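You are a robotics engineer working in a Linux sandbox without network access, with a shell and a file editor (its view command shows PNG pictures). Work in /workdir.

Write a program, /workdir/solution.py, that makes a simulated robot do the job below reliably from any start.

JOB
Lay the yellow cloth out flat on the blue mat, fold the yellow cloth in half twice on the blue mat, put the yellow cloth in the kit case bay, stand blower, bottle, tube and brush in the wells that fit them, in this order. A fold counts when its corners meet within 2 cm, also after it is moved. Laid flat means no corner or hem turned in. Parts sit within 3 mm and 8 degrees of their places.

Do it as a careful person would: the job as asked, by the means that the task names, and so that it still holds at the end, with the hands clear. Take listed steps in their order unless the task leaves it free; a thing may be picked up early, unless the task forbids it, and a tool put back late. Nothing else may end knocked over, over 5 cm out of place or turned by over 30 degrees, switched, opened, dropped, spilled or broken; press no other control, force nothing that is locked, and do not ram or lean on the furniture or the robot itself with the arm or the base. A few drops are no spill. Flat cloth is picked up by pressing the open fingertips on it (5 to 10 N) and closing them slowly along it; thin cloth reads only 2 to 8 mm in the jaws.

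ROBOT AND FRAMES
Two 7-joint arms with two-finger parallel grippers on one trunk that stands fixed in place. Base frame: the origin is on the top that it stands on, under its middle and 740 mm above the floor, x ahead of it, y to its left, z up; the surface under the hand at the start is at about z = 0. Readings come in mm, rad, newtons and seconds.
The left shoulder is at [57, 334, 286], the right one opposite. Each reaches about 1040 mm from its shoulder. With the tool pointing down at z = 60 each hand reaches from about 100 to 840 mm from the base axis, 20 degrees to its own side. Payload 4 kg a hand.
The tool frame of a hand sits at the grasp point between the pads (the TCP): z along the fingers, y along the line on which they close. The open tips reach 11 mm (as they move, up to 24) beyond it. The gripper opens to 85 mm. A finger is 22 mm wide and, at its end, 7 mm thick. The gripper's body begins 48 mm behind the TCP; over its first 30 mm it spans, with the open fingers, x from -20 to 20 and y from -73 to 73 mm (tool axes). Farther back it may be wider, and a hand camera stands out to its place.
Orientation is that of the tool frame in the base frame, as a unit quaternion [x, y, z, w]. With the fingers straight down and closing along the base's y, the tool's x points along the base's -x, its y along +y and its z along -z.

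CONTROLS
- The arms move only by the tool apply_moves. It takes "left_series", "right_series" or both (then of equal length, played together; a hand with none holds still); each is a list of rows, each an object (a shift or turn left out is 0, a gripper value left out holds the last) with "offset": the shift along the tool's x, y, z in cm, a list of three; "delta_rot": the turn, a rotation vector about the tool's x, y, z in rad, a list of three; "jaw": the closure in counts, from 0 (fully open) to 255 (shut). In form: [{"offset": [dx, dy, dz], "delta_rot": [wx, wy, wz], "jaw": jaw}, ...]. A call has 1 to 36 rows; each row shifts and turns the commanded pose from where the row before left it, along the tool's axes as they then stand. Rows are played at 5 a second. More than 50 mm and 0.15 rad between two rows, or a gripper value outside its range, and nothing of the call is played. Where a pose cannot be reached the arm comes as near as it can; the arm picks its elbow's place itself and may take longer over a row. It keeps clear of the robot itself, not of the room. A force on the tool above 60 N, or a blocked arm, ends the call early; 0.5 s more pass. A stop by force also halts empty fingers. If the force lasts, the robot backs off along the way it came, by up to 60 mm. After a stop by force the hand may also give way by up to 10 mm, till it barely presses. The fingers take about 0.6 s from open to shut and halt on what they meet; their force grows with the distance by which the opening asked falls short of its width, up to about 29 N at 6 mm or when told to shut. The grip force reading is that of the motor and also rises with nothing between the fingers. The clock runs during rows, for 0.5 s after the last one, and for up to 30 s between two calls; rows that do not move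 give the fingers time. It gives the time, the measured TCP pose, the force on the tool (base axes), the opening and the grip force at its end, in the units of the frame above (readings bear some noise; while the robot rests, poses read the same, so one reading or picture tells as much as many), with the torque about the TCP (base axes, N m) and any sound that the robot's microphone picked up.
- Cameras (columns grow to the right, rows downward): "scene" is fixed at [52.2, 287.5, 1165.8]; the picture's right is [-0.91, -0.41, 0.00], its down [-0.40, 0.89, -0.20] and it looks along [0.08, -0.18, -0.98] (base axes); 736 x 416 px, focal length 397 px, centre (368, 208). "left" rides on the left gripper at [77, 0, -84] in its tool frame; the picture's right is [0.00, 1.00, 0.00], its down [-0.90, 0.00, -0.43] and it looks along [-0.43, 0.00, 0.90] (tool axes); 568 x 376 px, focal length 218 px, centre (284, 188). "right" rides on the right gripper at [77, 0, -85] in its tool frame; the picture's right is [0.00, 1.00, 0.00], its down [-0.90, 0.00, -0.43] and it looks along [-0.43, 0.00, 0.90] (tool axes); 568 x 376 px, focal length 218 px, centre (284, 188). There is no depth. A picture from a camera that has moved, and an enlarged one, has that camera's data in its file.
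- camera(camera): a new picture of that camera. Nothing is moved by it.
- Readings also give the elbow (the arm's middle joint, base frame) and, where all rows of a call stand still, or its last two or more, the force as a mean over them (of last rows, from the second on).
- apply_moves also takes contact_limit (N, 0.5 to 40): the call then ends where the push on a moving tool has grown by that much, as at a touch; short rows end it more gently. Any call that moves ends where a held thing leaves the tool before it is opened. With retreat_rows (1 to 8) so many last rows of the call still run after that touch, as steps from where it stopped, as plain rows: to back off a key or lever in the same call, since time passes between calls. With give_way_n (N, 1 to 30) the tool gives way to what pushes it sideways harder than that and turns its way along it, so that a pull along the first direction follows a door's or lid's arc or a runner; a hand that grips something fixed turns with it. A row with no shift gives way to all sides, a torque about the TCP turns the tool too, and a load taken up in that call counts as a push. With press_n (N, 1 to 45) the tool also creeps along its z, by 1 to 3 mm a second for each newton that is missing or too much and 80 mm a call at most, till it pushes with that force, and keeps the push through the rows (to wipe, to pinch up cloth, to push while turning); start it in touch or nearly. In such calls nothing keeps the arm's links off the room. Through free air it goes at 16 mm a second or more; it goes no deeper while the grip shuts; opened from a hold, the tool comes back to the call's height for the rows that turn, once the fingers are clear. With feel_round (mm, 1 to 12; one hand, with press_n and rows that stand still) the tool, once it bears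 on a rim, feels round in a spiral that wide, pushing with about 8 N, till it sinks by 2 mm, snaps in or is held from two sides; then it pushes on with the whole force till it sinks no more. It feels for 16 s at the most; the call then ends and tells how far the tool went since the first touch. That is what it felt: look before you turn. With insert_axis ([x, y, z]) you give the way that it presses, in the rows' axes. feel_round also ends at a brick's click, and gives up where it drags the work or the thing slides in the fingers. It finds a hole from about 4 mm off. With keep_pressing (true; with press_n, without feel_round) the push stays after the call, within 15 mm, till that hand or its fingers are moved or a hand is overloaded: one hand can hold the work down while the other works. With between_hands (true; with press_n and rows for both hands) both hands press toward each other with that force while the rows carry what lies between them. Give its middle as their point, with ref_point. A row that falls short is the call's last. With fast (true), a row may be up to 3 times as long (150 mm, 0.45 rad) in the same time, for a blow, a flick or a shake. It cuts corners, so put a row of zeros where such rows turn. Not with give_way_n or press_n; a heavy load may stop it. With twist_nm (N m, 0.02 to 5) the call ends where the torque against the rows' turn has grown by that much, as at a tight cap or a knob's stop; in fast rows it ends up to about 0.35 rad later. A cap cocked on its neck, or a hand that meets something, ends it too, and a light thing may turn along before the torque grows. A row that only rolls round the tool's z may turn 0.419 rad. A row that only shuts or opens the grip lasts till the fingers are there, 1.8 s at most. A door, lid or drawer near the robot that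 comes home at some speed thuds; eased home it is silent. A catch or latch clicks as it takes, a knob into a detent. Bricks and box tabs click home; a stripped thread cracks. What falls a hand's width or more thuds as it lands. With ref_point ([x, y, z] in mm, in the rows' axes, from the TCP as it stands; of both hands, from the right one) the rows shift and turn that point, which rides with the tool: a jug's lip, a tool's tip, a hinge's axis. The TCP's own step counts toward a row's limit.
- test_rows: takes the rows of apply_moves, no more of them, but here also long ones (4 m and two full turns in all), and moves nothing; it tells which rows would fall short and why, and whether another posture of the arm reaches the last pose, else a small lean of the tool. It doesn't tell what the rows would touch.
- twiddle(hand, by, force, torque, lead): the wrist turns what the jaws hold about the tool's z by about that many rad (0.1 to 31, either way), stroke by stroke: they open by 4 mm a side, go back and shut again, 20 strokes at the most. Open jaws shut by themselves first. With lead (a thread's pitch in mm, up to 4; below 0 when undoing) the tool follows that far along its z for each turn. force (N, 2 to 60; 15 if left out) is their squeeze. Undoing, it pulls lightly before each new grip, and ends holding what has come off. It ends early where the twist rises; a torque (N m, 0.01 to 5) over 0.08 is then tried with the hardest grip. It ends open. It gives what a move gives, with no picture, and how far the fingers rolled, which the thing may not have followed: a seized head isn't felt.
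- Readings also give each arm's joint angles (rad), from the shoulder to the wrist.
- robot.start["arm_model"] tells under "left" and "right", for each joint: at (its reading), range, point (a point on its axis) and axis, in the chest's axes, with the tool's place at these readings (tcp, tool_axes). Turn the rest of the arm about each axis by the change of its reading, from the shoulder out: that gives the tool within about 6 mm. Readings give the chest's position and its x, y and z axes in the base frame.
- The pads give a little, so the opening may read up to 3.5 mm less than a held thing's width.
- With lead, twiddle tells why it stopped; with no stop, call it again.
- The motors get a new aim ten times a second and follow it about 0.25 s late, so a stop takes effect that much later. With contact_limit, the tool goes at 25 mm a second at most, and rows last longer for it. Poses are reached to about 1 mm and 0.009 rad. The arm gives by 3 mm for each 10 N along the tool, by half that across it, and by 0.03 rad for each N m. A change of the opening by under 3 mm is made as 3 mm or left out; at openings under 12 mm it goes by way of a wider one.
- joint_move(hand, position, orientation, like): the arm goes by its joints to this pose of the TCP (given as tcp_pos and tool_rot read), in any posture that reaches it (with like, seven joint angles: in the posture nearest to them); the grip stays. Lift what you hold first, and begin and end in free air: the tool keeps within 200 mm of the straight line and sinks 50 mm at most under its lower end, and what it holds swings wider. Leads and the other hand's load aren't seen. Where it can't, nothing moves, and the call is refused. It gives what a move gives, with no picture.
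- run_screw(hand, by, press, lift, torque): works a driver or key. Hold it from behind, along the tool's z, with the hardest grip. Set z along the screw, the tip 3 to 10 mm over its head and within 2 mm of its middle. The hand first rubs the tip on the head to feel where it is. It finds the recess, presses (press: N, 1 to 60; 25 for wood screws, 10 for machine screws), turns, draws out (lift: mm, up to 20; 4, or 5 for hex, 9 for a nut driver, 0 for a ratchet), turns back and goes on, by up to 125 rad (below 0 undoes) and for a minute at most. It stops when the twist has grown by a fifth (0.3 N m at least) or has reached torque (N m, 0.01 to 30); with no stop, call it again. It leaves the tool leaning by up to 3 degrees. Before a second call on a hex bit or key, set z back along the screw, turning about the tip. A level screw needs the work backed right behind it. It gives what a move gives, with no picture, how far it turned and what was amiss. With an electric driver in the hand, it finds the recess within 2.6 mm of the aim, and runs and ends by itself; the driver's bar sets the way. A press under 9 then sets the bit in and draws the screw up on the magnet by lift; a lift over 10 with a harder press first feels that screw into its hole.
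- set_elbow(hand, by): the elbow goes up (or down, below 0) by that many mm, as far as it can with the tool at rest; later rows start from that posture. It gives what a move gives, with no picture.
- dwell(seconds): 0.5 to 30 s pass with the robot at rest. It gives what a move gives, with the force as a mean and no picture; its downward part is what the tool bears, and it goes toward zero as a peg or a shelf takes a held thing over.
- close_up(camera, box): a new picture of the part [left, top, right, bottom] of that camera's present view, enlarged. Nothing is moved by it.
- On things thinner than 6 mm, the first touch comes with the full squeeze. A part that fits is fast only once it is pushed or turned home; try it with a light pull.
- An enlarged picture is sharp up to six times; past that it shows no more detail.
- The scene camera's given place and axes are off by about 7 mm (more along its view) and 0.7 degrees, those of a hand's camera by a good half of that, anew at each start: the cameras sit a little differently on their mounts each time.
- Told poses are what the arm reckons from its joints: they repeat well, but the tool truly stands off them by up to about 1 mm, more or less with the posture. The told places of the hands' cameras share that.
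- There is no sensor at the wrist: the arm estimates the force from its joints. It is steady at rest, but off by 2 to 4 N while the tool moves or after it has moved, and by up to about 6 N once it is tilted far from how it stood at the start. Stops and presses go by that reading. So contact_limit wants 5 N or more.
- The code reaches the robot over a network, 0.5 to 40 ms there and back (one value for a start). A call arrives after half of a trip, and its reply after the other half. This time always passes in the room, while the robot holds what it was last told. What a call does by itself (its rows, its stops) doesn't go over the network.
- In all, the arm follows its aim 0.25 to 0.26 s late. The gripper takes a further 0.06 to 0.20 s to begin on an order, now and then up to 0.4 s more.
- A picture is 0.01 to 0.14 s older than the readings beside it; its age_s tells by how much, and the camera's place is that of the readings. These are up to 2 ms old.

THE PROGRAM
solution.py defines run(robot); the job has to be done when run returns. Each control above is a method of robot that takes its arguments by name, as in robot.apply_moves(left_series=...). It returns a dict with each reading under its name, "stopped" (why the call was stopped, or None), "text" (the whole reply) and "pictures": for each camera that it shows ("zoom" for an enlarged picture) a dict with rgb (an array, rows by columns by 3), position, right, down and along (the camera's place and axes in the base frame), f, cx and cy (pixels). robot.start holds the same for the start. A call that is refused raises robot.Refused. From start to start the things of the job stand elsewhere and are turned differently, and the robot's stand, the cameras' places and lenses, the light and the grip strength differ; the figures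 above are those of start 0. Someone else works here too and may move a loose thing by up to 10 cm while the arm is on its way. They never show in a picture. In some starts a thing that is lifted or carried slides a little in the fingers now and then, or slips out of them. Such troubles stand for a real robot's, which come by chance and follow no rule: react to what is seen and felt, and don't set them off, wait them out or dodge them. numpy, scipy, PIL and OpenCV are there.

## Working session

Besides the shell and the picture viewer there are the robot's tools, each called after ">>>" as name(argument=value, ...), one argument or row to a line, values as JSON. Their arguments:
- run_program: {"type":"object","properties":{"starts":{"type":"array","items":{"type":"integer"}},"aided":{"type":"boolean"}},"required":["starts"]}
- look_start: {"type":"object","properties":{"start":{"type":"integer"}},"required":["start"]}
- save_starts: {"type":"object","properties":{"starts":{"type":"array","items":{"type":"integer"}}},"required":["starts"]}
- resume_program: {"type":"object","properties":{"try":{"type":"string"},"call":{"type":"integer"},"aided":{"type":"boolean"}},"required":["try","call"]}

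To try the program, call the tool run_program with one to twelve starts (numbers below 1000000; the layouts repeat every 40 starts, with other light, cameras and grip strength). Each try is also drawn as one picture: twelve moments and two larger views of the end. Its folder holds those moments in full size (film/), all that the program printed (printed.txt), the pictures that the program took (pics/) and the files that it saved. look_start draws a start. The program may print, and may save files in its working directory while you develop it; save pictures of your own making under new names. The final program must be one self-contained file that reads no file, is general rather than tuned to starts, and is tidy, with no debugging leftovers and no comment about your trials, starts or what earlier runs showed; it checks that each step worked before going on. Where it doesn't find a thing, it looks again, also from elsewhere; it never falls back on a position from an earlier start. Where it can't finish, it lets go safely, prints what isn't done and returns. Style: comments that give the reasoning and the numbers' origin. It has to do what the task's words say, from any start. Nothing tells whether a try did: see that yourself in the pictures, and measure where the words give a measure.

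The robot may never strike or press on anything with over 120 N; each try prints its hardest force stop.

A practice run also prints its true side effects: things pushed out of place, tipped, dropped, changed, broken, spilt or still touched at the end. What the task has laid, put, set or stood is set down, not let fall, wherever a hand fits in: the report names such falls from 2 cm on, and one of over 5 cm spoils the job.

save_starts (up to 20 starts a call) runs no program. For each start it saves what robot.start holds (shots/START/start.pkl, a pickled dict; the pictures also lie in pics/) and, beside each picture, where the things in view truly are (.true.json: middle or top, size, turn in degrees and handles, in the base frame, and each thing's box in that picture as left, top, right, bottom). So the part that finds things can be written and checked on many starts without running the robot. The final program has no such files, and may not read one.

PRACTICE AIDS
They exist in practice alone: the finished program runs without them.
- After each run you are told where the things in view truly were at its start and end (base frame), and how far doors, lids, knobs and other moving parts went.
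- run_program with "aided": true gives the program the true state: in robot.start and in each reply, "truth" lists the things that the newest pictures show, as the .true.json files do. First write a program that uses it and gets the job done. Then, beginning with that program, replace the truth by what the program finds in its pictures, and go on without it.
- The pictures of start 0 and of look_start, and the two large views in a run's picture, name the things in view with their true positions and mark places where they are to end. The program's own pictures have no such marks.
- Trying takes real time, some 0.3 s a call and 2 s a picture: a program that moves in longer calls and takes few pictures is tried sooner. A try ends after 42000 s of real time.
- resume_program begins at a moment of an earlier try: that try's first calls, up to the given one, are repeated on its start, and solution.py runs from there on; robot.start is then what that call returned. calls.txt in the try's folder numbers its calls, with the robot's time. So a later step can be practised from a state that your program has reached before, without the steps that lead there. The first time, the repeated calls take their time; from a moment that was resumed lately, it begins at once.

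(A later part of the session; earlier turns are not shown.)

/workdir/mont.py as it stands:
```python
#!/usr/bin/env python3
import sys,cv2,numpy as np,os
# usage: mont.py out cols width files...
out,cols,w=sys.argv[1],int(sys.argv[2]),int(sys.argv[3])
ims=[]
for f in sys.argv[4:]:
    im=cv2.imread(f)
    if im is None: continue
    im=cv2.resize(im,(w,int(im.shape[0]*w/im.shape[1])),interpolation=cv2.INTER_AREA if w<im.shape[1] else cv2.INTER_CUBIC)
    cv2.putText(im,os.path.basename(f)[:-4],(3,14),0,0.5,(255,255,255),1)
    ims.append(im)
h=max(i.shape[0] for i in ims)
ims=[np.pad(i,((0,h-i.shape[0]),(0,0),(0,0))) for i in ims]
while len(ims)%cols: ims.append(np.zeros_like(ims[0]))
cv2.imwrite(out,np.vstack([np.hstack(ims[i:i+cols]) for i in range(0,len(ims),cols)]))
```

>>> run_program(
  starts=[0,2,5,7,8,11,12,15,16,17,18,21],
  aided=true,
)

```text
start 0: the program ran to its end; ended at 27 s after 28 calls; force stops 0; side effects: none; picture: runs/009_start0/film.png
truly, at the start (base frame, mm): yellow cloth middle [319.0, 46.0, 21.0], its own corners [[385.0, -47.0, 1.0], [312.0, 16.0, 10.0], [334.0, 154.0, 1.0], [312.0, -10.0, 38.0]], 19% lying open; blue mat top [235.0, 60.0, 0.0], turned 90.0 degrees; kit case bay top [377.0, 360.0, 4.0], turned 90.0 degrees; air blower middle [400.0, -134.0, 58.0], turned 28.0 degrees; lens fluid bottle middle [97.0, -131.0, 40.0], turned -44.0 degrees; swab tube middle [237.0, -161.0, 40.0], turned 1.0 degrees; lens brush middle [224.0, -102.0, 37.0], turned 115.0 degrees; kit case middle [345.0, 360.0, 14.0], turned 90.0 degrees
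truly, at the end (base frame, mm): yellow cloth middle [319.0, 46.0, 21.0], its own corners [[385.0, -47.0, 1.0], [312.0, 16.0, 10.0], [334.0, 154.0, 1.0], [312.0, -10.0, 38.0]], 19% lying open; blue mat top [235.0, 60.0, 0.0], turned 90.0 degrees; kit case bay top [377.0, 360.0, 4.0], turned 90.0 degrees; air blower middle [400.0, -134.0, 58.0], turned 28.0 degrees; lens fluid bottle middle [97.0, -131.0, 40.0], turned -44.0 degrees; swab tube middle [237.0, -161.0, 40.0], turned 1.0 degrees; lens brush middle [224.0, -102.0, 37.0], turned 115.0 degrees; kit case middle [345.0, 360.0, 14.0], turned 90.0 degrees
truly, parts that move: brown shipping box lid flap turns from 90 (shut) to 0 (open) degrees: 0 at the start, 0 to 0 on the way, 0 at the end; brown shipping box lid turns from 90 (shut) to 0 (open) degrees: 0 at the start, 0 to 0 on the way, 0 at the end; brown shipping box right lid wing turns from 90 (shut) to 0 (open) degrees: 0 at the start, 0 to 0 on the way, 0 at the end; brown shipping box left lid wing turns from 90 (shut) to 0 (open) degrees: 0 at the start, 0 to 0 on the way, 0 at the end
#21 20s case err [-0.2,0.2] 0.48 far 186.4 right -735.5 cpu 2
{'left': '[-3,-2,8,-10,5,-3]', 'right': '[-1,-1,1,5,-1,-10]', 'scene': '[-10,3,-6,5,4,-9]'}
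/workdir/runs/009_start0 True

start 2: the program ran to its end; ended at 26 s after 28 calls; force stops 0; side effects: none; picture: runs/009_start2/film.png
truly, at the start (base frame, mm): yellow cloth middle [273.0, 1.0, 21.0], its own corners [[309.0, -126.0, 13.0], [248.0, -37.0, 10.0], [297.0, 45.0, 7.0], [269.0, -45.0, 60.0]], 20% lying open; blue mat top [185.0, 10.0, 0.0], turned 90.0 degrees; kit case bay top [327.0, 310.0, 4.0], turned 90.0 degrees; air blower middle [396.0, -251.0, 58.0], turned -44.0 degrees; lens fluid bottle middle [412.0, -384.0, 40.0], turned 19.0 degrees; swab tube middle [46.0, -131.0, 40.0], turned -120.0 degrees; lens brush middle [201.0, -206.0, 37.0], turned 86.0 degrees; kit case middle [295.0, 310.0, 14.0], turned 90.0 degrees
truly, at the end (base frame, mm): yellow cloth middle [273.0, 1.0, 21.0], its own corners [[309.0, -126.0, 13.0], [248.0, -37.0, 10.0], [297.0, 45.0, 7.0], [269.0, -45.0, 60.0]], 20% lying open; blue mat top [185.0, 10.0, 0.0], turned 90.0 degrees; kit case bay top [327.0, 310.0, 4.0], turned 90.0 degrees; air blower middle [396.0, -251.0, 58.0], turned -44.0 degrees; lens fluid bottle middle [412.0, -384.0, 40.0], turned 19.0 degrees; swab tube middle [46.0, -131.0, 40.0], turned -120.0 degrees; lens brush middle [201.0, -206.0, 37.0], turned 86.0 degrees; kit case middle [295.0, 310.0, 14.0], turned 90.0 degrees
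truly, parts that move: brown shipping box lid flap turns from 90 (shut) to 0 (open) degrees: 0 at the start, 0 to 0 on the way, 0 at the end; brown shipping box lid turns from 90 (shut) to 0 (open) degrees: 0 at the start, 0 to 0 on the way, 0 at the end; brown shipping box right lid wing turns from 90 (shut) to 0 (open) degrees: 0 at the start, 0 to 0 on the way, 0 at the end; brown shipping box left lid wing turns from 90 (shut) to 0 (open) degrees: 0 at the start, 0 to 0 on the way, 0 at the end
#21 21s case err [0.1,0.9] 0.16 far 186.7 right -732.5 cpu 2
{'left': '[2,-4,-1,-3,4,5]', 'right': '[1,-3,-6,0,2,-2]', 'scene': '[-1,-1,-3,7,5,-2]'}
/workdir/runs/009_start2 True

start 5: the program ran to its end; ended at 27 s after 28 calls; force stops 0; side effects: none; picture: runs/009_start5/film.png
truly, at the start (base frame, mm): yellow cloth middle [264.0, -15.0, 20.0], its own corners [[259.0, -145.0, 1.0], [236.0, -44.0, 10.0], [298.0, 28.0, 5.0], [286.0, -54.0, 50.0]], 18% lying open; blue mat top [185.0, 10.0, 0.0], turned 90.0 degrees; kit case bay top [327.0, 310.0, 4.0], turned 90.0 degrees; air blower middle [339.0, -102.0, 58.0], turned 26.0 degrees; lens fluid bottle middle [426.0, -239.0, 40.0], turned 144.0 degrees; swab tube middle [268.0, -306.0, 40.0], turned -110.0 degrees; lens brush middle [169.0, -170.0, 37.0], turned 63.0 degrees; kit case middle [295.0, 310.0, 14.0], turned 90.0 degrees
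truly, at the end (base frame, mm): yellow cloth middle [264.0, -15.0, 20.0], its own corners [[259.0, -145.0, 1.0], [236.0, -44.0, 10.0], [298.0, 28.0, 5.0], [286.0, -54.0, 50.0]], 18% lying open; blue mat top [185.0, 10.0, 0.0], turned 90.0 degrees; kit case bay top [327.0, 310.0, 4.0], turned 90.0 degrees; air blower middle [339.0, -102.0, 58.0], turned 26.0 degrees; lens fluid bottle middle [426.0, -239.0, 40.0], turned 144.0 degrees; swab tube middle [268.0, -306.0, 40.0], turned -110.0 degrees; lens brush middle [169.0, -170.0, 37.0], turned 63.0 degrees; kit case middle [295.0, 310.0, 14.0], turned 90.0 degrees
truly, parts that move: brown shipping box lid flap turns from 90 (shut) to 0 (open) degrees: 0 at the start, 0 to 0 on the way, 0 at the end; brown shipping box lid turns from 90 (shut) to 0 (open) degrees: 0 at the start, 0 to 0 on the way, 0 at the end; brown shipping box right lid wing turns from 90 (shut) to 0 (open) degrees: 0 at the start, 0 to 0 on the way, 0 at the end; brown shipping box left lid wing turns from 90 (shut) to 0 (open) degrees: 0 at the start, 0 to 0 on the way, 0 at the end
#21 21s case err [0.4,1.8] -0.03 far 185.5 right -731.3 cpu 2
{'left': '[-3,3,-4,3,1,-7]', 'right': '[4,2,-1,-6,-1,5]', 'scene': '[-7,-4,13,-4,2,11]'}
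/workdir/runs/009_start5 True

start 7: the program ran to its end; ended at 27 s after 28 calls; force stops 0; side effects: none; picture: runs/009_start7/film.png
truly, at the start (base frame, mm): yellow cloth middle [151.0, 13.0, 16.0], its own corners [[188.0, -117.0, 23.0], [144.0, -30.0, 5.0], [210.0, 137.0, 2.0], [99.0, -32.0, 5.0]], 27% lying open; blue mat top [185.0, 10.0, 0.0], turned 90.0 degrees; kit case bay top [327.0, 310.0, 4.0], turned 90.0 degrees; air blower middle [186.0, -356.0, 58.0], turned 137.0 degrees; lens fluid bottle middle [274.0, -254.0, 40.0], turned -109.0 degrees; swab tube middle [152.0, -164.0, 40.0], turned 114.0 degrees; lens brush middle [120.0, -238.0, 37.0], turned 111.0 degrees; kit case middle [295.0, 310.0, 14.0], turned 90.0 degrees
truly, at the end (base frame, mm): yellow cloth middle [151.0, 13.0, 16.0], its own corners [[188.0, -117.0, 23.0], [144.0, -30.0, 5.0], [210.0, 137.0, 2.0], [99.0, -32.0, 5.0]], 27% lying open; blue mat top [185.0, 10.0, 0.0], turned 90.0 degrees; kit case bay top [327.0, 310.0, 4.0], turned 90.0 degrees; air blower middle [186.0, -356.0, 58.0], turned 137.0 degrees; lens fluid bottle middle [274.0, -254.0, 40.0], turned -109.0 degrees; swab tube middle [152.0, -164.0, 40.0], turned 114.0 degrees; lens brush middle [120.0, -238.0, 37.0], turned 111.0 degrees; kit case middle [295.0, 310.0, 14.0], turned 90.0 degrees
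truly, parts that move: brown shipping box lid flap turns from 90 (shut) to 0 (open) degrees: 0 at the start, 0 to 0 on the way, 0 at the end; brown shipping box lid turns from 90 (shut) to 0 (open) degrees: 0 at the start, 0 to 0 on the way, 0 at the end; brown shipping box right lid wing turns from 90 (shut) to 0 (open) degrees: 0 at the start, 0 to 0 on the way, 0 at the end; brown shipping box left lid wing turns from 90 (shut) to 0 (open) degrees: 0 at the start, 0 to 0 on the way, 0 at the end
#21 21s case err [0.3,1.7] -0.0 far 186.2 right -733.1 cpu 2
{'left': '[1,0,-4,7,1,-8]', 'right': '[0,-1,1,0,-7,3]', 'scene': '[6,-4,9,-2,-7,8]'}
/workdir/runs/009_start7 True

start 8: the program ran to its end; ended at 34 s after 29 calls; force stops 0; side effects: none; picture: runs/009_start8/film.png
truly, at the start (base frame, mm): yellow cloth middle [318.0, -51.0, 19.0], its own corners [[386.0, -146.0, 16.0], [318.0, -59.0, 1.0], [273.0, 98.0, 1.0], [288.0, -78.0, 9.0]], 21% lying open; blue mat top [235.0, -40.0, 0.0], turned 90.0 degrees; kit case bay top [377.0, 260.0, 4.0], turned 90.0 degrees; air blower middle [402.0, -325.0, 58.0], turned -111.0 degrees; lens fluid bottle middle [351.0, -184.0, 40.0], turned -45.0 degrees; swab tube middle [226.0, -263.0, 40.0], turned 89.0 degrees; lens brush middle [249.0, -305.0, 37.0], turned 94.0 degrees; kit case middle [345.0, 260.0, 14.0], turned 90.0 degrees
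truly, at the end (base frame, mm): yellow cloth middle [318.0, -51.0, 19.0], its own corners [[386.0, -146.0, 16.0], [318.0, -59.0, 1.0], [273.0, 98.0, 1.0], [288.0, -78.0, 9.0]], 21% lying open; blue mat top [235.0, -40.0, 0.0], turned 90.0 degrees; kit case bay top [377.0, 260.0, 4.0], turned 90.0 degrees; air blower middle [402.0, -325.0, 58.0], turned -111.0 degrees; lens fluid bottle middle [351.0, -184.0, 40.0], turned -45.0 degrees; swab tube middle [226.0, -263.0, 40.0], turned 89.0 degrees; lens brush middle [249.0, -305.0, 37.0], turned 94.0 degrees; kit case middle [345.0, 260.0, 14.0], turned 90.0 degrees
truly, parts that move: brown shipping box lid flap turns from 90 (shut) to 0 (open) degrees: 0 at the start, 0 to 0 on the way, 0 at the end; brown shipping box lid turns from 90 (shut) to 0 (open) degrees: 0 at the start, 0 to 0 on the way, 0 at the end; brown shipping box right lid wing turns from 90 (shut) to 0 (open) degrees: 0 at the start, 0 to 0 on the way, 0 at the end; brown shipping box left lid wing turns from 90 (shut) to 0 (open) degrees: 0 at the start, 0 to 0 on the way, 0 at the end
#22 28s case err [1.4,0.9] 0.01 far 185.7 right -732.5 cpu 2
{'left': '[1,-1,-1,-9,2,-8]', 'right': '[-1,3,-3,5,8,-3]', 'scene': '[1,5,-9,-3,6,-8]'}
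/workdir/runs/009_start8 True

start 11: the program ran to its end; ended at 27 s after 28 calls; force stops 0; side effects: none; picture: runs/009_start11/film.png
truly, at the start (base frame, mm): yellow cloth middle [256.0, -31.0, 16.0], its own corners [[302.0, -169.0, 1.0], [236.0, -82.0, 2.0], [288.0, 77.0, 1.0], [283.0, -52.0, 34.0]], 25% lying open; blue mat top [235.0, -40.0, 0.0], turned 90.0 degrees; kit case bay top [377.0, 260.0, 4.0], turned 90.0 degrees; air blower middle [179.0, -324.0, 58.0], turned -146.0 degrees; lens fluid bottle middle [153.0, -167.0, 40.0], turned 176.0 degrees; swab tube middle [273.0, -245.0, 40.0], turned -76.0 degrees; lens brush middle [294.0, -288.0, 37.0], turned 58.0 degrees; kit case middle [345.0, 260.0, 14.0], turned 90.0 degrees
truly, at the end (base frame, mm): yellow cloth middle [256.0, -31.0, 16.0], its own corners [[302.0, -169.0, 1.0], [236.0, -82.0, 2.0], [288.0, 77.0, 1.0], [283.0, -52.0, 34.0]], 25% lying open; blue mat top [235.0, -40.0, 0.0], turned 90.0 degrees; kit case bay top [377.0, 260.0, 4.0], turned 90.0 degrees; air blower middle [179.0, -324.0, 58.0], turned -146.0 degrees; lens fluid bottle middle [153.0, -167.0, 40.0], turned 176.0 degrees; swab tube middle [273.0, -245.0, 40.0], turned -76.0 degrees; lens brush middle [294.0, -288.0, 37.0], turned 58.0 degrees; kit case middle [345.0, 260.0, 14.0], turned 90.0 degrees
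truly, parts that move: brown shipping box lid flap turns from 90 (shut) to 0 (open) degrees: 0 at the start, 0 to 0 on the way, 0 at the end; brown shipping box lid turns from 90 (shut) to 0 (open) degrees: 0 at the start, 0 to 0 on the way, 0 at the end; brown shipping box right lid wing turns from 90 (shut) to 0 (open) degrees: 0 at the start, 0 to 0 on the way, 0 at the end; brown shipping box left lid wing turns from 90 (shut) to 0 (open) degrees: 0 at the start, 0 to 0 on the way, 0 at the end
#21 21s case err [0.9,0.2] 0.08 far 185.8 right -731.3 cpu 2
{'left': '[6,1,-5,-2,0,-7]', 'right': '[-2,3,0,0,-2,-1]', 'scene': '[8,-5,4,-7,-14,3]'}
/workdir/runs/009_start11 True

start 12: the program ran to its end; ended at 34 s after 29 calls; force stops 0; side effects: none; picture: runs/009_start12/film.png
truly, at the start (base frame, mm): yellow cloth middle [307.0, -77.0, 16.0], its own corners [[299.0, -204.0, 12.0], [291.0, -107.0, 5.0], [370.0, 62.0, 1.0], [335.0, -115.0, 37.0]], 24% lying open; blue mat top [235.0, -40.0, 0.0], turned 90.0 degrees; kit case bay top [377.0, 260.0, 4.0], turned 90.0 degrees; air blower middle [448.0, -372.0, 58.0], turned 38.0 degrees; lens fluid bottle middle [440.0, -241.0, 40.0], turned -161.0 degrees; swab tube middle [317.0, -394.0, 40.0], turned 141.0 degrees; lens brush middle [173.0, -206.0, 37.0], turned 128.0 degrees; kit case middle [345.0, 260.0, 14.0], turned 90.0 degrees
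truly, at the end (base frame, mm): yellow cloth middle [307.0, -77.0, 16.0], its own corners [[299.0, -204.0, 12.0], [291.0, -107.0, 5.0], [370.0, 62.0, 1.0], [335.0, -115.0, 37.0]], 24% lying open; blue mat top [235.0, -40.0, 0.0], turned 90.0 degrees; kit case bay top [377.0, 260.0, 4.0], turned 90.0 degrees; air blower middle [448.0, -372.0, 58.0], turned 38.0 degrees; lens fluid bottle middle [440.0, -241.0, 40.0], turned -161.0 degrees; swab tube middle [317.0, -394.0, 40.0], turned 141.0 degrees; lens brush middle [173.0, -206.0, 37.0], turned 128.0 degrees; kit case middle [345.0, 260.0, 14.0], turned 90.0 degrees
truly, parts that move: brown shipping box lid flap turns from 90 (shut) to 0 (open) degrees: 0 at the start, 0 to 0 on the way, 0 at the end; brown shipping box lid turns from 90 (shut) to 0 (open) degrees: 0 at the start, 0 to 0 on the way, 0 at the end; brown shipping box right lid wing turns from 90 (shut) to 0 (open) degrees: 0 at the start, 0 to 0 on the way, 0 at the end; brown shipping box left lid wing turns from 90 (shut) to 0 (open) degrees: 0 at the start, 0 to 0 on the way, 0 at the end
#22 28s case err [1.0,0.9] 0.12 far 187.0 right -733.0 cpu 2
{'left': '[-5,1,1,-6,2,-3]', 'right': '[1,-3,1,2,3,-4]', 'scene': '[-4,0,-4,12,0,-11]'}
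/workdir/runs/009_start12 True

start 15: the program ran to its end; ended at 27 s after 28 calls; force stops 0; side effects: none; picture: runs/009_start15/film.png
truly, at the start (base frame, mm): yellow cloth middle [261.0, 12.0, 18.0], its own corners [[320.0, -97.0, 1.0], [251.0, -15.0, 4.0], [283.0, 103.0, 1.0], [332.0, 10.0, 26.0]], 21% lying open; blue mat top [235.0, 10.0, 0.0], turned 90.0 degrees; kit case bay top [377.0, 310.0, 4.0], turned 90.0 degrees; air blower middle [366.0, -163.0, 58.0], turned -156.0 degrees; lens fluid bottle middle [155.0, -372.0, 40.0], turned -91.0 degrees; swab tube middle [341.0, -233.0, 40.0], turned -153.0 degrees; lens brush middle [176.0, -283.0, 37.0], turned 96.0 degrees; kit case middle [345.0, 310.0, 14.0], turned 90.0 degrees
truly, at the end (base frame, mm): yellow cloth middle [261.0, 12.0, 18.0], its own corners [[320.0, -97.0, 1.0], [251.0, -15.0, 4.0], [283.0, 103.0, 1.0], [332.0, 10.0, 26.0]], 21% lying open; blue mat top [235.0, 10.0, 0.0], turned 90.0 degrees; kit case bay top [377.0, 310.0, 4.0], turned 90.0 degrees; air blower middle [366.0, -163.0, 58.0], turned -156.0 degrees; lens fluid bottle middle [155.0, -372.0, 40.0], turned -91.0 degrees; swab tube middle [341.0, -233.0, 40.0], turned -153.0 degrees; lens brush middle [176.0, -283.0, 37.0], turned 96.0 degrees; kit case middle [345.0, 310.0, 14.0], turned 90.0 degrees
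truly, parts that move: brown shipping box lid flap turns from 90 (shut) to 0 (open) degrees: 0 at the start, 0 to 0 on the way, 0 at the end; brown shipping box lid turns from 90 (shut) to 0 (open) degrees: 0 at the start, 0 to 0 on the way, 0 at the end; brown shipping box right lid wing turns from 90 (shut) to 0 (open) degrees: 0 at the start, 0 to 0 on the way, 0 at the end; brown shipping box left lid wing turns from 90 (shut) to 0 (open) degrees: 0 at the start, 0 to 0 on the way, 0 at the end
#21 20s case err [0.6,-1.2] -0.15 far 186.6 right -730.9 cpu 3
{'left': '[0,-5,-1,2,4,1]', 'right': '[0,2,-10,2,-6,0]', 'scene': '[49,-9,-145,-16,-71,65]'}
/workdir/runs/009_start15 True

start 16: the program ran to its end; ended at 27 s after 28 calls; force stops 0; side effects: none; picture: runs/009_start16/film.png
truly, at the start (base frame, mm): yellow cloth middle [251.0, -16.0, 21.0], its own corners [[243.0, -154.0, 3.0], [222.0, -57.0, 10.0], [270.0, 33.0, 6.0], [230.0, -71.0, 47.0]], 19% lying open; blue mat top [235.0, 60.0, 0.0], turned 90.0 degrees; kit case bay top [377.0, 360.0, 4.0], turned 90.0 degrees; air blower middle [405.0, -76.0, 58.0], turned -61.0 degrees; lens fluid bottle middle [302.0, -304.0, 40.0], turned 122.0 degrees; swab tube middle [462.0, -177.0, 40.0], turned 152.0 degrees; lens brush middle [226.0, -180.0, 37.0], turned 61.0 degrees; kit case middle [345.0, 360.0, 14.0], turned 90.0 degrees
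truly, at the end (base frame, mm): yellow cloth middle [251.0, -16.0, 21.0], its own corners [[243.0, -154.0, 3.0], [222.0, -57.0, 10.0], [270.0, 33.0, 6.0], [230.0, -71.0, 47.0]], 19% lying open; blue mat top [235.0, 60.0, 0.0], turned 90.0 degrees; kit case bay top [377.0, 360.0, 4.0], turned 90.0 degrees; air blower middle [405.0, -76.0, 58.0], turned -61.0 degrees; lens fluid bottle middle [302.0, -304.0, 40.0], turned 122.0 degrees; swab tube middle [462.0, -177.0, 40.0], turned 152.0 degrees; lens brush middle [226.0, -180.0, 37.0], turned 61.0 degrees; kit case middle [345.0, 360.0, 14.0], turned 90.0 degrees
truly, parts that move: brown shipping box lid flap turns from 90 (shut) to 0 (open) degrees: 0 at the start, 0 to 0 on the way, 0 at the end; brown shipping box lid turns from 90 (shut) to 0 (open) degrees: 0 at the start, 0 to 0 on the way, 0 at the end; brown shipping box right lid wing turns from 90 (shut) to 0 (open) degrees: 0 at the start, 0 to 0 on the way, 0 at the end; brown shipping box left lid wing turns from 90 (shut) to 0 (open) degrees: 0 at the start, 0 to 0 on the way, 0 at the end
#21 20s case err [1.4,-0.6] 0.18 far 185.5 right -731.8 cpu 2
{'left': '[-4,-4,2,-6,14,3]', 'right': '[6,1,1,-3,-7,-5]', 'scene': '[-5,-5,2,3,-6,9]'}
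/workdir/runs/009_start16 True

start 17: the program ran to its end; ended at 27 s after 28 calls; force stops 0; side effects: none; picture: runs/009_start17/film.png
truly, at the start (base frame, mm): yellow cloth middle [261.0, 60.0, 16.0], its own corners [[258.0, -71.0, 1.0], [232.0, 14.0, 1.0], [305.0, 204.0, 1.0], [233.0, 49.0, 35.0]], 22% lying open; blue mat top [235.0, 60.0, 0.0], turned 90.0 degrees; kit case bay top [377.0, 360.0, 4.0], turned 90.0 degrees; air blower middle [470.0, -317.0, 58.0], turned -32.0 degrees; lens fluid bottle middle [387.0, -142.0, 40.0], turned -68.0 degrees; swab tube middle [456.0, -153.0, 40.0], turned -164.0 degrees; lens brush middle [312.0, -110.0, 37.0], turned 101.0 degrees; kit case middle [345.0, 360.0, 14.0], turned 90.0 degrees
truly, at the end (base frame, mm): yellow cloth middle [261.0, 60.0, 16.0], its own corners [[258.0, -71.0, 1.0], [232.0, 14.0, 1.0], [305.0, 204.0, 1.0], [233.0, 49.0, 35.0]], 22% lying open; blue mat top [235.0, 60.0, 0.0], turned 90.0 degrees; kit case bay top [377.0, 360.0, 4.0], turned 90.0 degrees; air blower middle [470.0, -317.0, 58.0], turned -32.0 degrees; lens fluid bottle middle [387.0, -142.0, 40.0], turned -68.0 degrees; swab tube middle [456.0, -153.0, 40.0], turned -164.0 degrees; lens brush middle [312.0, -110.0, 37.0], turned 101.0 degrees; kit case middle [345.0, 360.0, 14.0], turned 90.0 degrees
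truly, parts that move: brown shipping box lid flap turns from 90 (shut) to 0 (open) degrees: 0 at the start, 0 to 0 on the way, 0 at the end; brown shipping box lid turns from 90 (shut) to 0 (open) degrees: 0 at the start, 0 to 0 on the way, 0 at the end; brown shipping box right lid wing turns from 90 (shut) to 0 (open) degrees: 0 at the start, 0 to 0 on the way, 0 at the end; brown shipping box left lid wing turns from 90 (shut) to 0 (open) degrees: 0 at the start, 0 to 0 on the way, 0 at the end
#21 20s case err [0.3,-0.2] 0.05 far 185.7 right -733.3 cpu 2
{'left': '[1,-1,0,-3,5,-3]', 'right': '[7,0,8,-1,-2,2]', 'scene': '[-3,-6,5,9,4,4]'}
/workdir/runs/009_start17 True

start 18: the program ran to its end; ended at 27 s after 28 calls; force stops 0; side effects: none; picture: runs/009_start18/film.png
truly, at the start (base frame, mm): yellow cloth middle [199.0, 33.0, 16.0], its own corners [[263.0, -73.0, 18.0], [191.0, -13.0, 6.0], [246.0, 148.0, 3.0], [133.0, -23.0, 1.0]], 27% lying open; blue mat top [185.0, 60.0, 0.0], turned 90.0 degrees; kit case bay top [327.0, 360.0, 4.0], turned 90.0 degrees; air blower middle [220.0, -304.0, 58.0], turned -134.0 degrees; lens fluid bottle middle [309.0, -195.0, 40.0], turned 100.0 degrees; swab tube middle [293.0, -273.0, 40.0], turned 168.0 degrees; lens brush middle [365.0, -194.0, 37.0], turned 74.0 degrees; kit case middle [295.0, 360.0, 14.0], turned 90.0 degrees
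truly, at the end (base frame, mm): yellow cloth middle [199.0, 33.0, 16.0], its own corners [[263.0, -73.0, 18.0], [191.0, -13.0, 6.0], [246.0, 148.0, 3.0], [133.0, -23.0, 1.0]], 27% lying open; blue mat top [185.0, 60.0, 0.0], turned 90.0 degrees; kit case bay top [327.0, 360.0, 4.0], turned 90.0 degrees; air blower middle [220.0, -304.0, 58.0], turned -134.0 degrees; lens fluid bottle middle [309.0, -195.0, 40.0], turned 100.0 degrees; swab tube middle [293.0, -273.0, 40.0], turned 168.0 degrees; lens brush middle [365.0, -194.0, 37.0], turned 74.0 degrees; kit case middle [295.0, 360.0, 14.0], turned 90.0 degrees
truly, parts that move: brown shipping box lid flap turns from 90 (shut) to 0 (open) degrees: 0 at the start, 0 to 0 on the way, 0 at the end; brown shipping box lid turns from 90 (shut) to 0 (open) degrees: 0 at the start, 0 to 0 on the way, 0 at the end; brown shipping box right lid wing turns from 90 (shut) to 0 (open) degrees: 0 at the start, 0 to 0 on the way, 0 at the end; brown shipping box left lid wing turns from 90 (shut) to 0 (open) degrees: 0 at the start, 0 to 0 on the way, 0 at the end
#21 21s case err [0.6,1.0] -0.07 far 186.1 right -731.8 cpu 2
{'left': '[-4,-2,3,-5,3,-6]', 'right': '[5,0,-2,2,-7,12]', 'scene': '[0,1,-16,-1,20,-6]'}
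/workdir/runs/009_start18 True

start 21: the program ran to its end; ended at 34 s after 29 calls; force stops 0; side effects: none; picture: runs/009_start21/film.png
truly, at the start (base frame, mm): yellow cloth middle [268.0, -26.0, 21.0], its own corners [[314.0, -126.0, 2.0], [256.0, -54.0, 1.0], [304.0, 77.0, 2.0], [241.0, -87.0, 33.0]], 19% lying open; blue mat top [235.0, -40.0, 0.0], turned 90.0 degrees; kit case bay top [377.0, 260.0, 4.0], turned 90.0 degrees; air blower middle [319.0, -237.0, 58.0], turned -129.0 degrees; lens fluid bottle middle [469.0, -228.0, 40.0], turned 7.0 degrees; swab tube middle [407.0, -295.0, 40.0], turned -19.0 degrees; lens brush middle [143.0, -298.0, 37.0], turned 91.0 degrees; kit case middle [345.0, 260.0, 14.0], turned 90.0 degrees
truly, at the end (base frame, mm): yellow cloth middle [268.0, -26.0, 21.0], its own corners [[314.0, -126.0, 2.0], [256.0, -54.0, 1.0], [304.0, 77.0, 2.0], [241.0, -87.0, 33.0]], 19% lying open; blue mat top [235.0, -40.0, 0.0], turned 90.0 degrees; kit case bay top [377.0, 260.0, 4.0], turned 90.0 degrees; air blower middle [319.0, -237.0, 58.0], turned -129.0 degrees; lens fluid bottle middle [469.0, -228.0, 40.0], turned 7.0 degrees; swab tube middle [407.0, -295.0, 40.0], turned -19.0 degrees; lens brush middle [143.0, -298.0, 37.0], turned 91.0 degrees; kit case middle [345.0, 260.0, 14.0], turned 90.0 degrees
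truly, parts that move: brown shipping box lid flap turns from 90 (shut) to 0 (open) degrees: 0 at the start, 0 to 0 on the way, 0 at the end; brown shipping box lid turns from 90 (shut) to 0 (open) degrees: 0 at the start, 0 to 0 on the way, 0 at the end; brown shipping box right lid wing turns from 90 (shut) to 0 (open) degrees: 0 at the start, 0 to 0 on the way, 0 at the end; brown shipping box left lid wing turns from 90 (shut) to 0 (open) degrees: 0 at the start, 0 to 0 on the way, 0 at the end
#22 29s case err [-0.8,0.4] 0.15 far 186.5 right -732.5 cpu 2
{'left': '[-3,3,-6,-3,3,-5]', 'right': '[-2,-1,4,-2,2,-5]', 'scene': '[-6,-1,3,-3,3,1]'}
/workdir/runs/009_start21 True
```

```bash
cd /workdir; ls runs/009_start15/pics | grep png | tr '\n' ' '; cat runs/009_start15/pics/0*_zoom.json | head -c 600; ./mont.py pics/a.png 4 450 runs/009_start15/pics/*.png
```

```text
000_left.png 000_right.png 000_scene.png 002_left.png 003_right.png 004_scene.png 005_zoom.png 006_zoom.png 007_zoom.png 009_zoom.png 010_left.png 011_right.png 014_zoom.png 015_left.png 016_right.png 019_zoom.png 020_right.png 022_zoom.png 023_right.png 026_zoom.png 027_zoom.png 028_zoom.png 029_zoom.png 030_zoom.png 031_zoom.png {"position": [391.2, 182.8, 439.3], "right": [-0.5005, 0.8658, -0.0016], "down": [0.8658, 0.5005, 0.008], "along": [0.0077, 0.0026, -1.0], "f": 655.0, "cx": -10.8, "cy": 300.8, "age_s": 0.104}{"position": [390.9, -62.7, 439.3], "right": [0.5018, 0.865, -0.0041], "down": [0.865, -0.5017, 0.0093], "along": [0.0059, -0.0082, -1.0], "f": 787.3, "cx": -193.2, "cy": 679.7, "age_s": 0.12}{"position": [242.0, -271.5, 1157.7], "right": [0.9259, 0.3779, 0.0], "down": [0.364, -0.8918, -0.2688], "along": [-0.1016, 0.2489, -0.9632], "f": 1893.4, "cx": 36.6, "cy": 529.2, "age_s": 0.124}{"position":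 [292.6, 
```

View /workdir/pics/a.png

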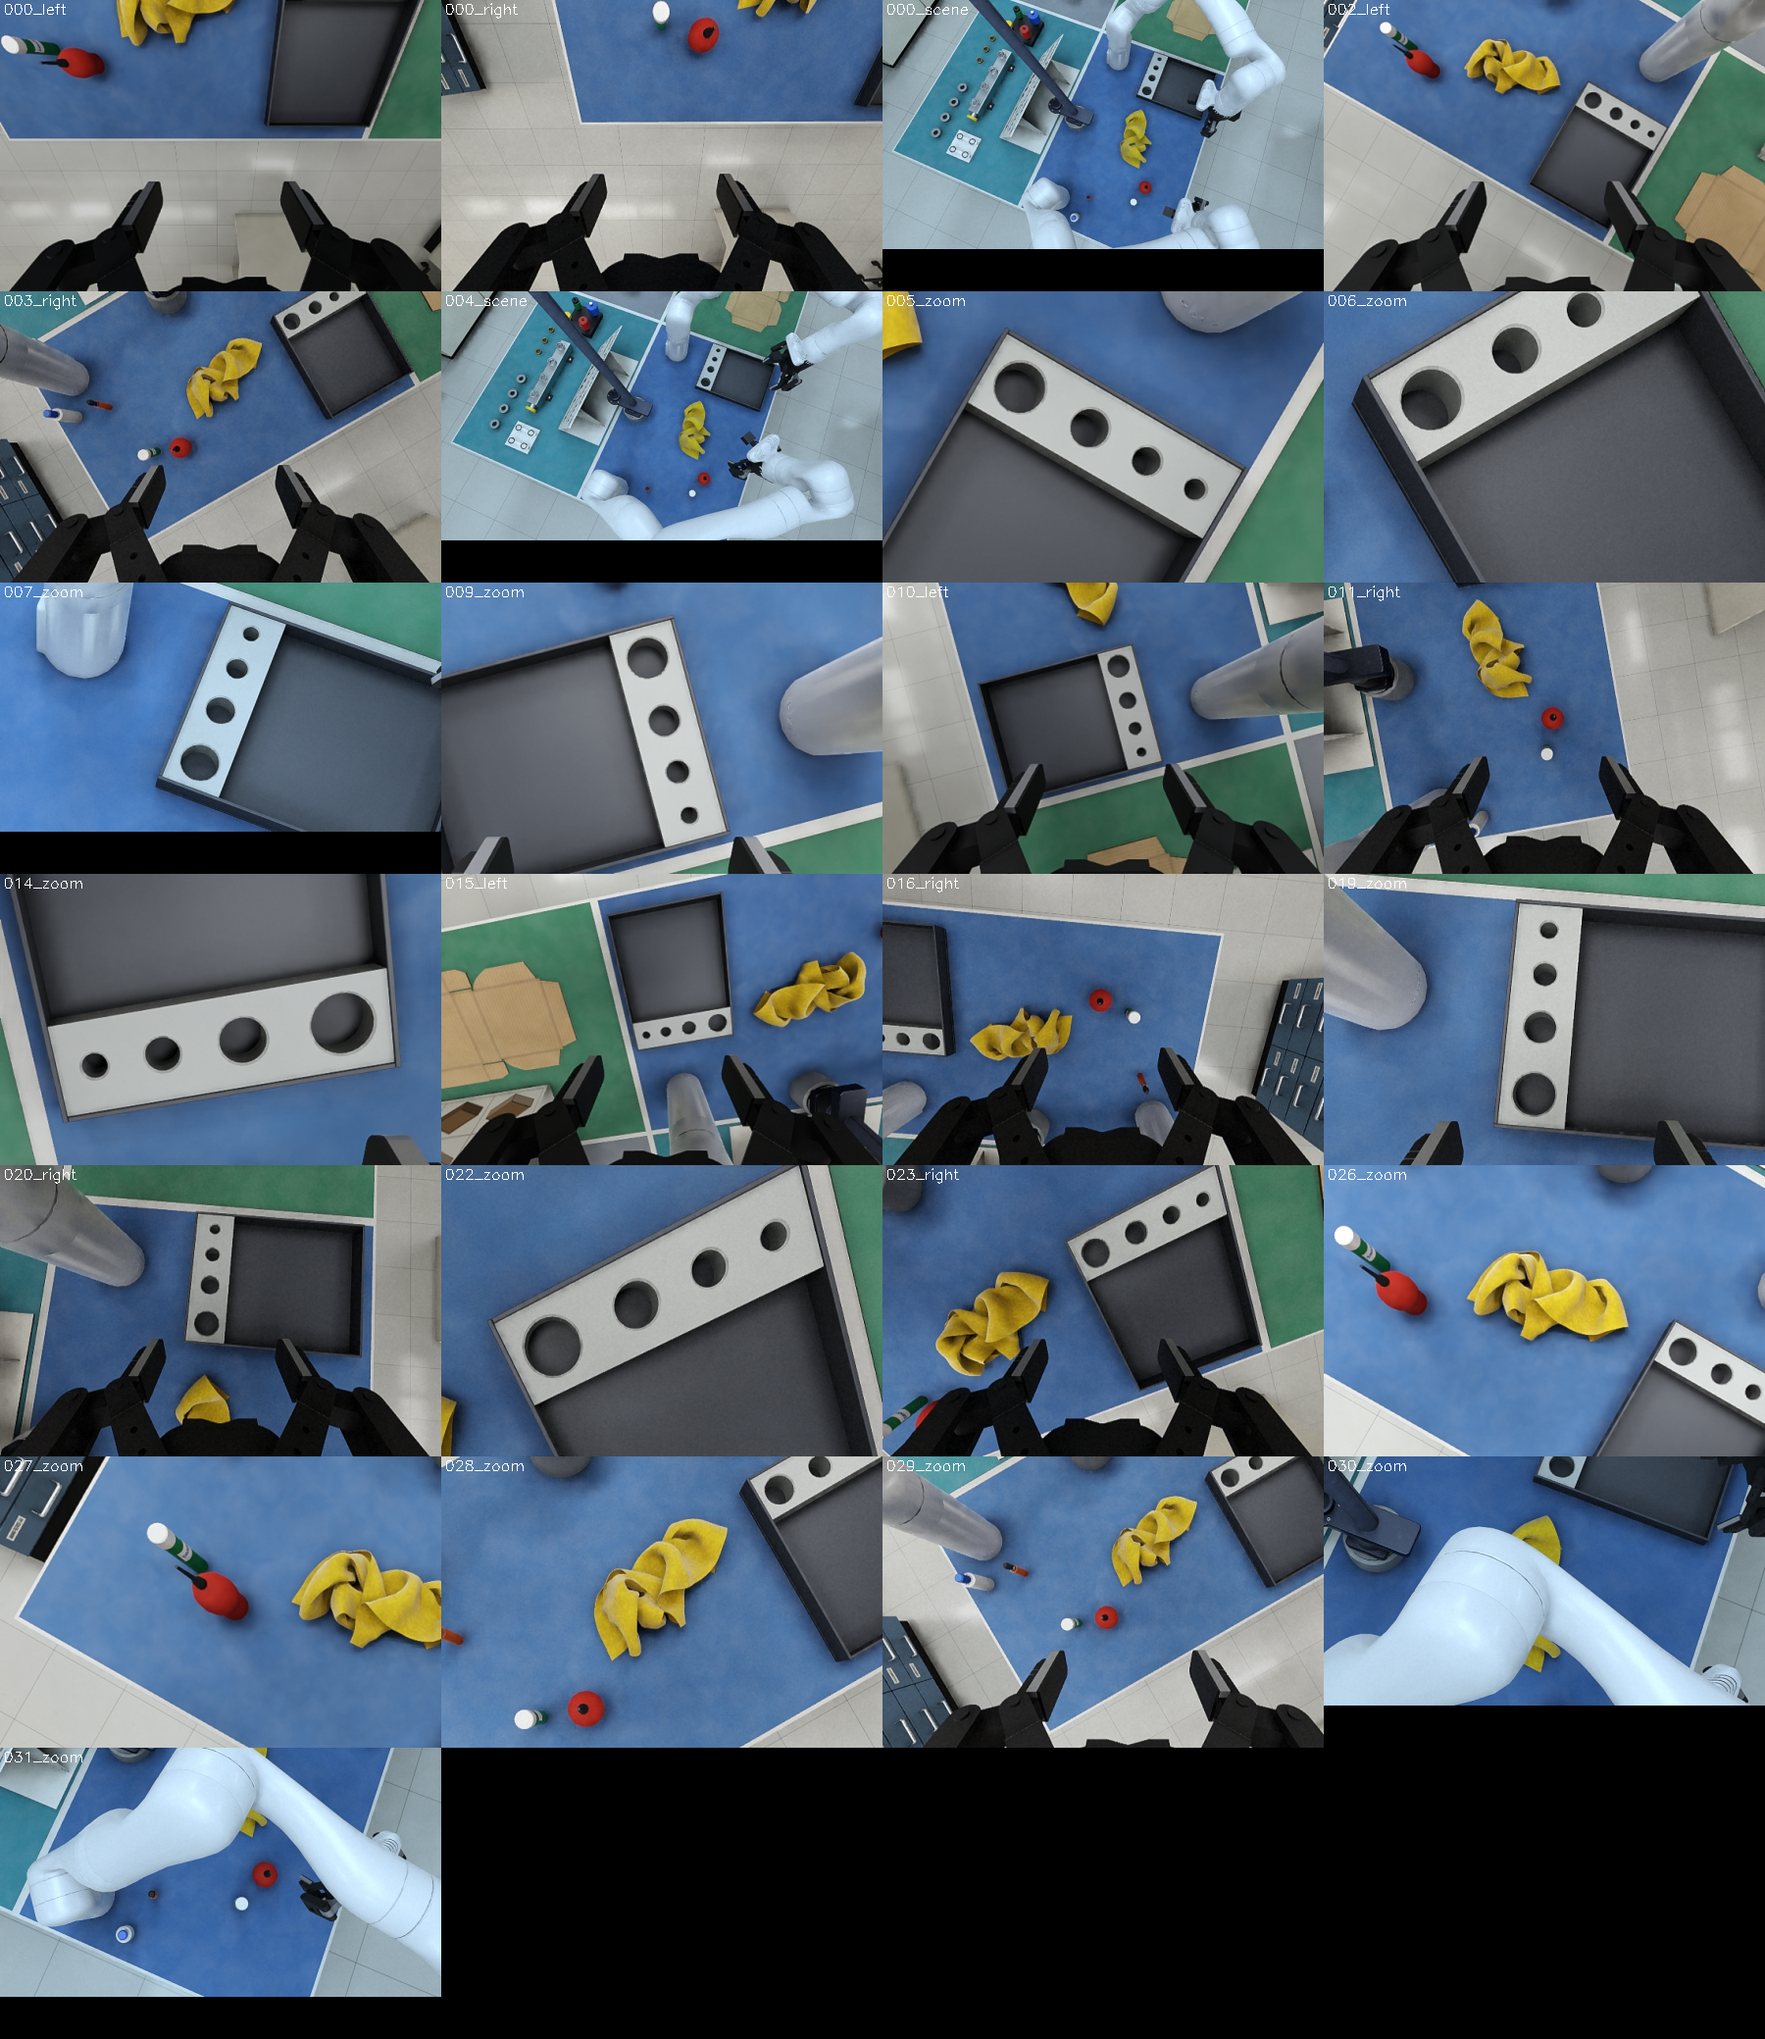

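```bash
cd /workdir; head -c 1500 runs/009_start15/calls.txt; ls runs/009_start15 runs/009_start15/film; ls runs/009_start15/pics | head -20; du -sh runs; df -h /workdir | tail -1
```

```text
1 1.9 s apply_moves
2 2.0 s camera
3 2.0 s camera
4 2.0 s camera
5 2.5 s close_up
6 2.6 s close_up
7 2.6 s close_up
8 6.5 s apply_moves
9 6.5 s close_up
10 6.6 s camera
11 6.6 s camera
12 12.1 s apply_moves
13 12.2 s close_up
14 12.2 s camera
15 12.2 s camera
16 17.7 s apply_moves
17 17.8 s close_up
18 17.8 s camera
19 20.5 s apply_moves
20 20.5 s close_up
21 20.6 s camera
22 27.0 s apply_moves
23 27.0 s close_up
24 27.0 s close_up
25 27.0 s close_up
26 27.1 s close_up
27 27.1 s close_up
28 27.1 s close_up
runs/009_start15:
calls.txt
film
film.png
pics
printed.txt
solution.py

runs/009_start15/film:
00_0s.png
01_0s.png
02_2s.png
03_2s.png
04_12s.png
05_12s.png
06_18s.png
07_18s.png
08_27s.png
09_27s.png
10_27s.png
11_27s.png
000_left.json
000_left.png
000_right.json
000_right.png
000_scene.json
000_scene.png
002_left.json
002_left.png
003_right.json
003_right.png
004_scene.json
004_scene.png
005_zoom.json
005_zoom.png
006_zoom.json
006_zoom.png
007_zoom.json
007_zoom.png
009_zoom.json
009_zoom.png
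160M	runs
/dev/vda        252G  1.7G   80G   2% /
```

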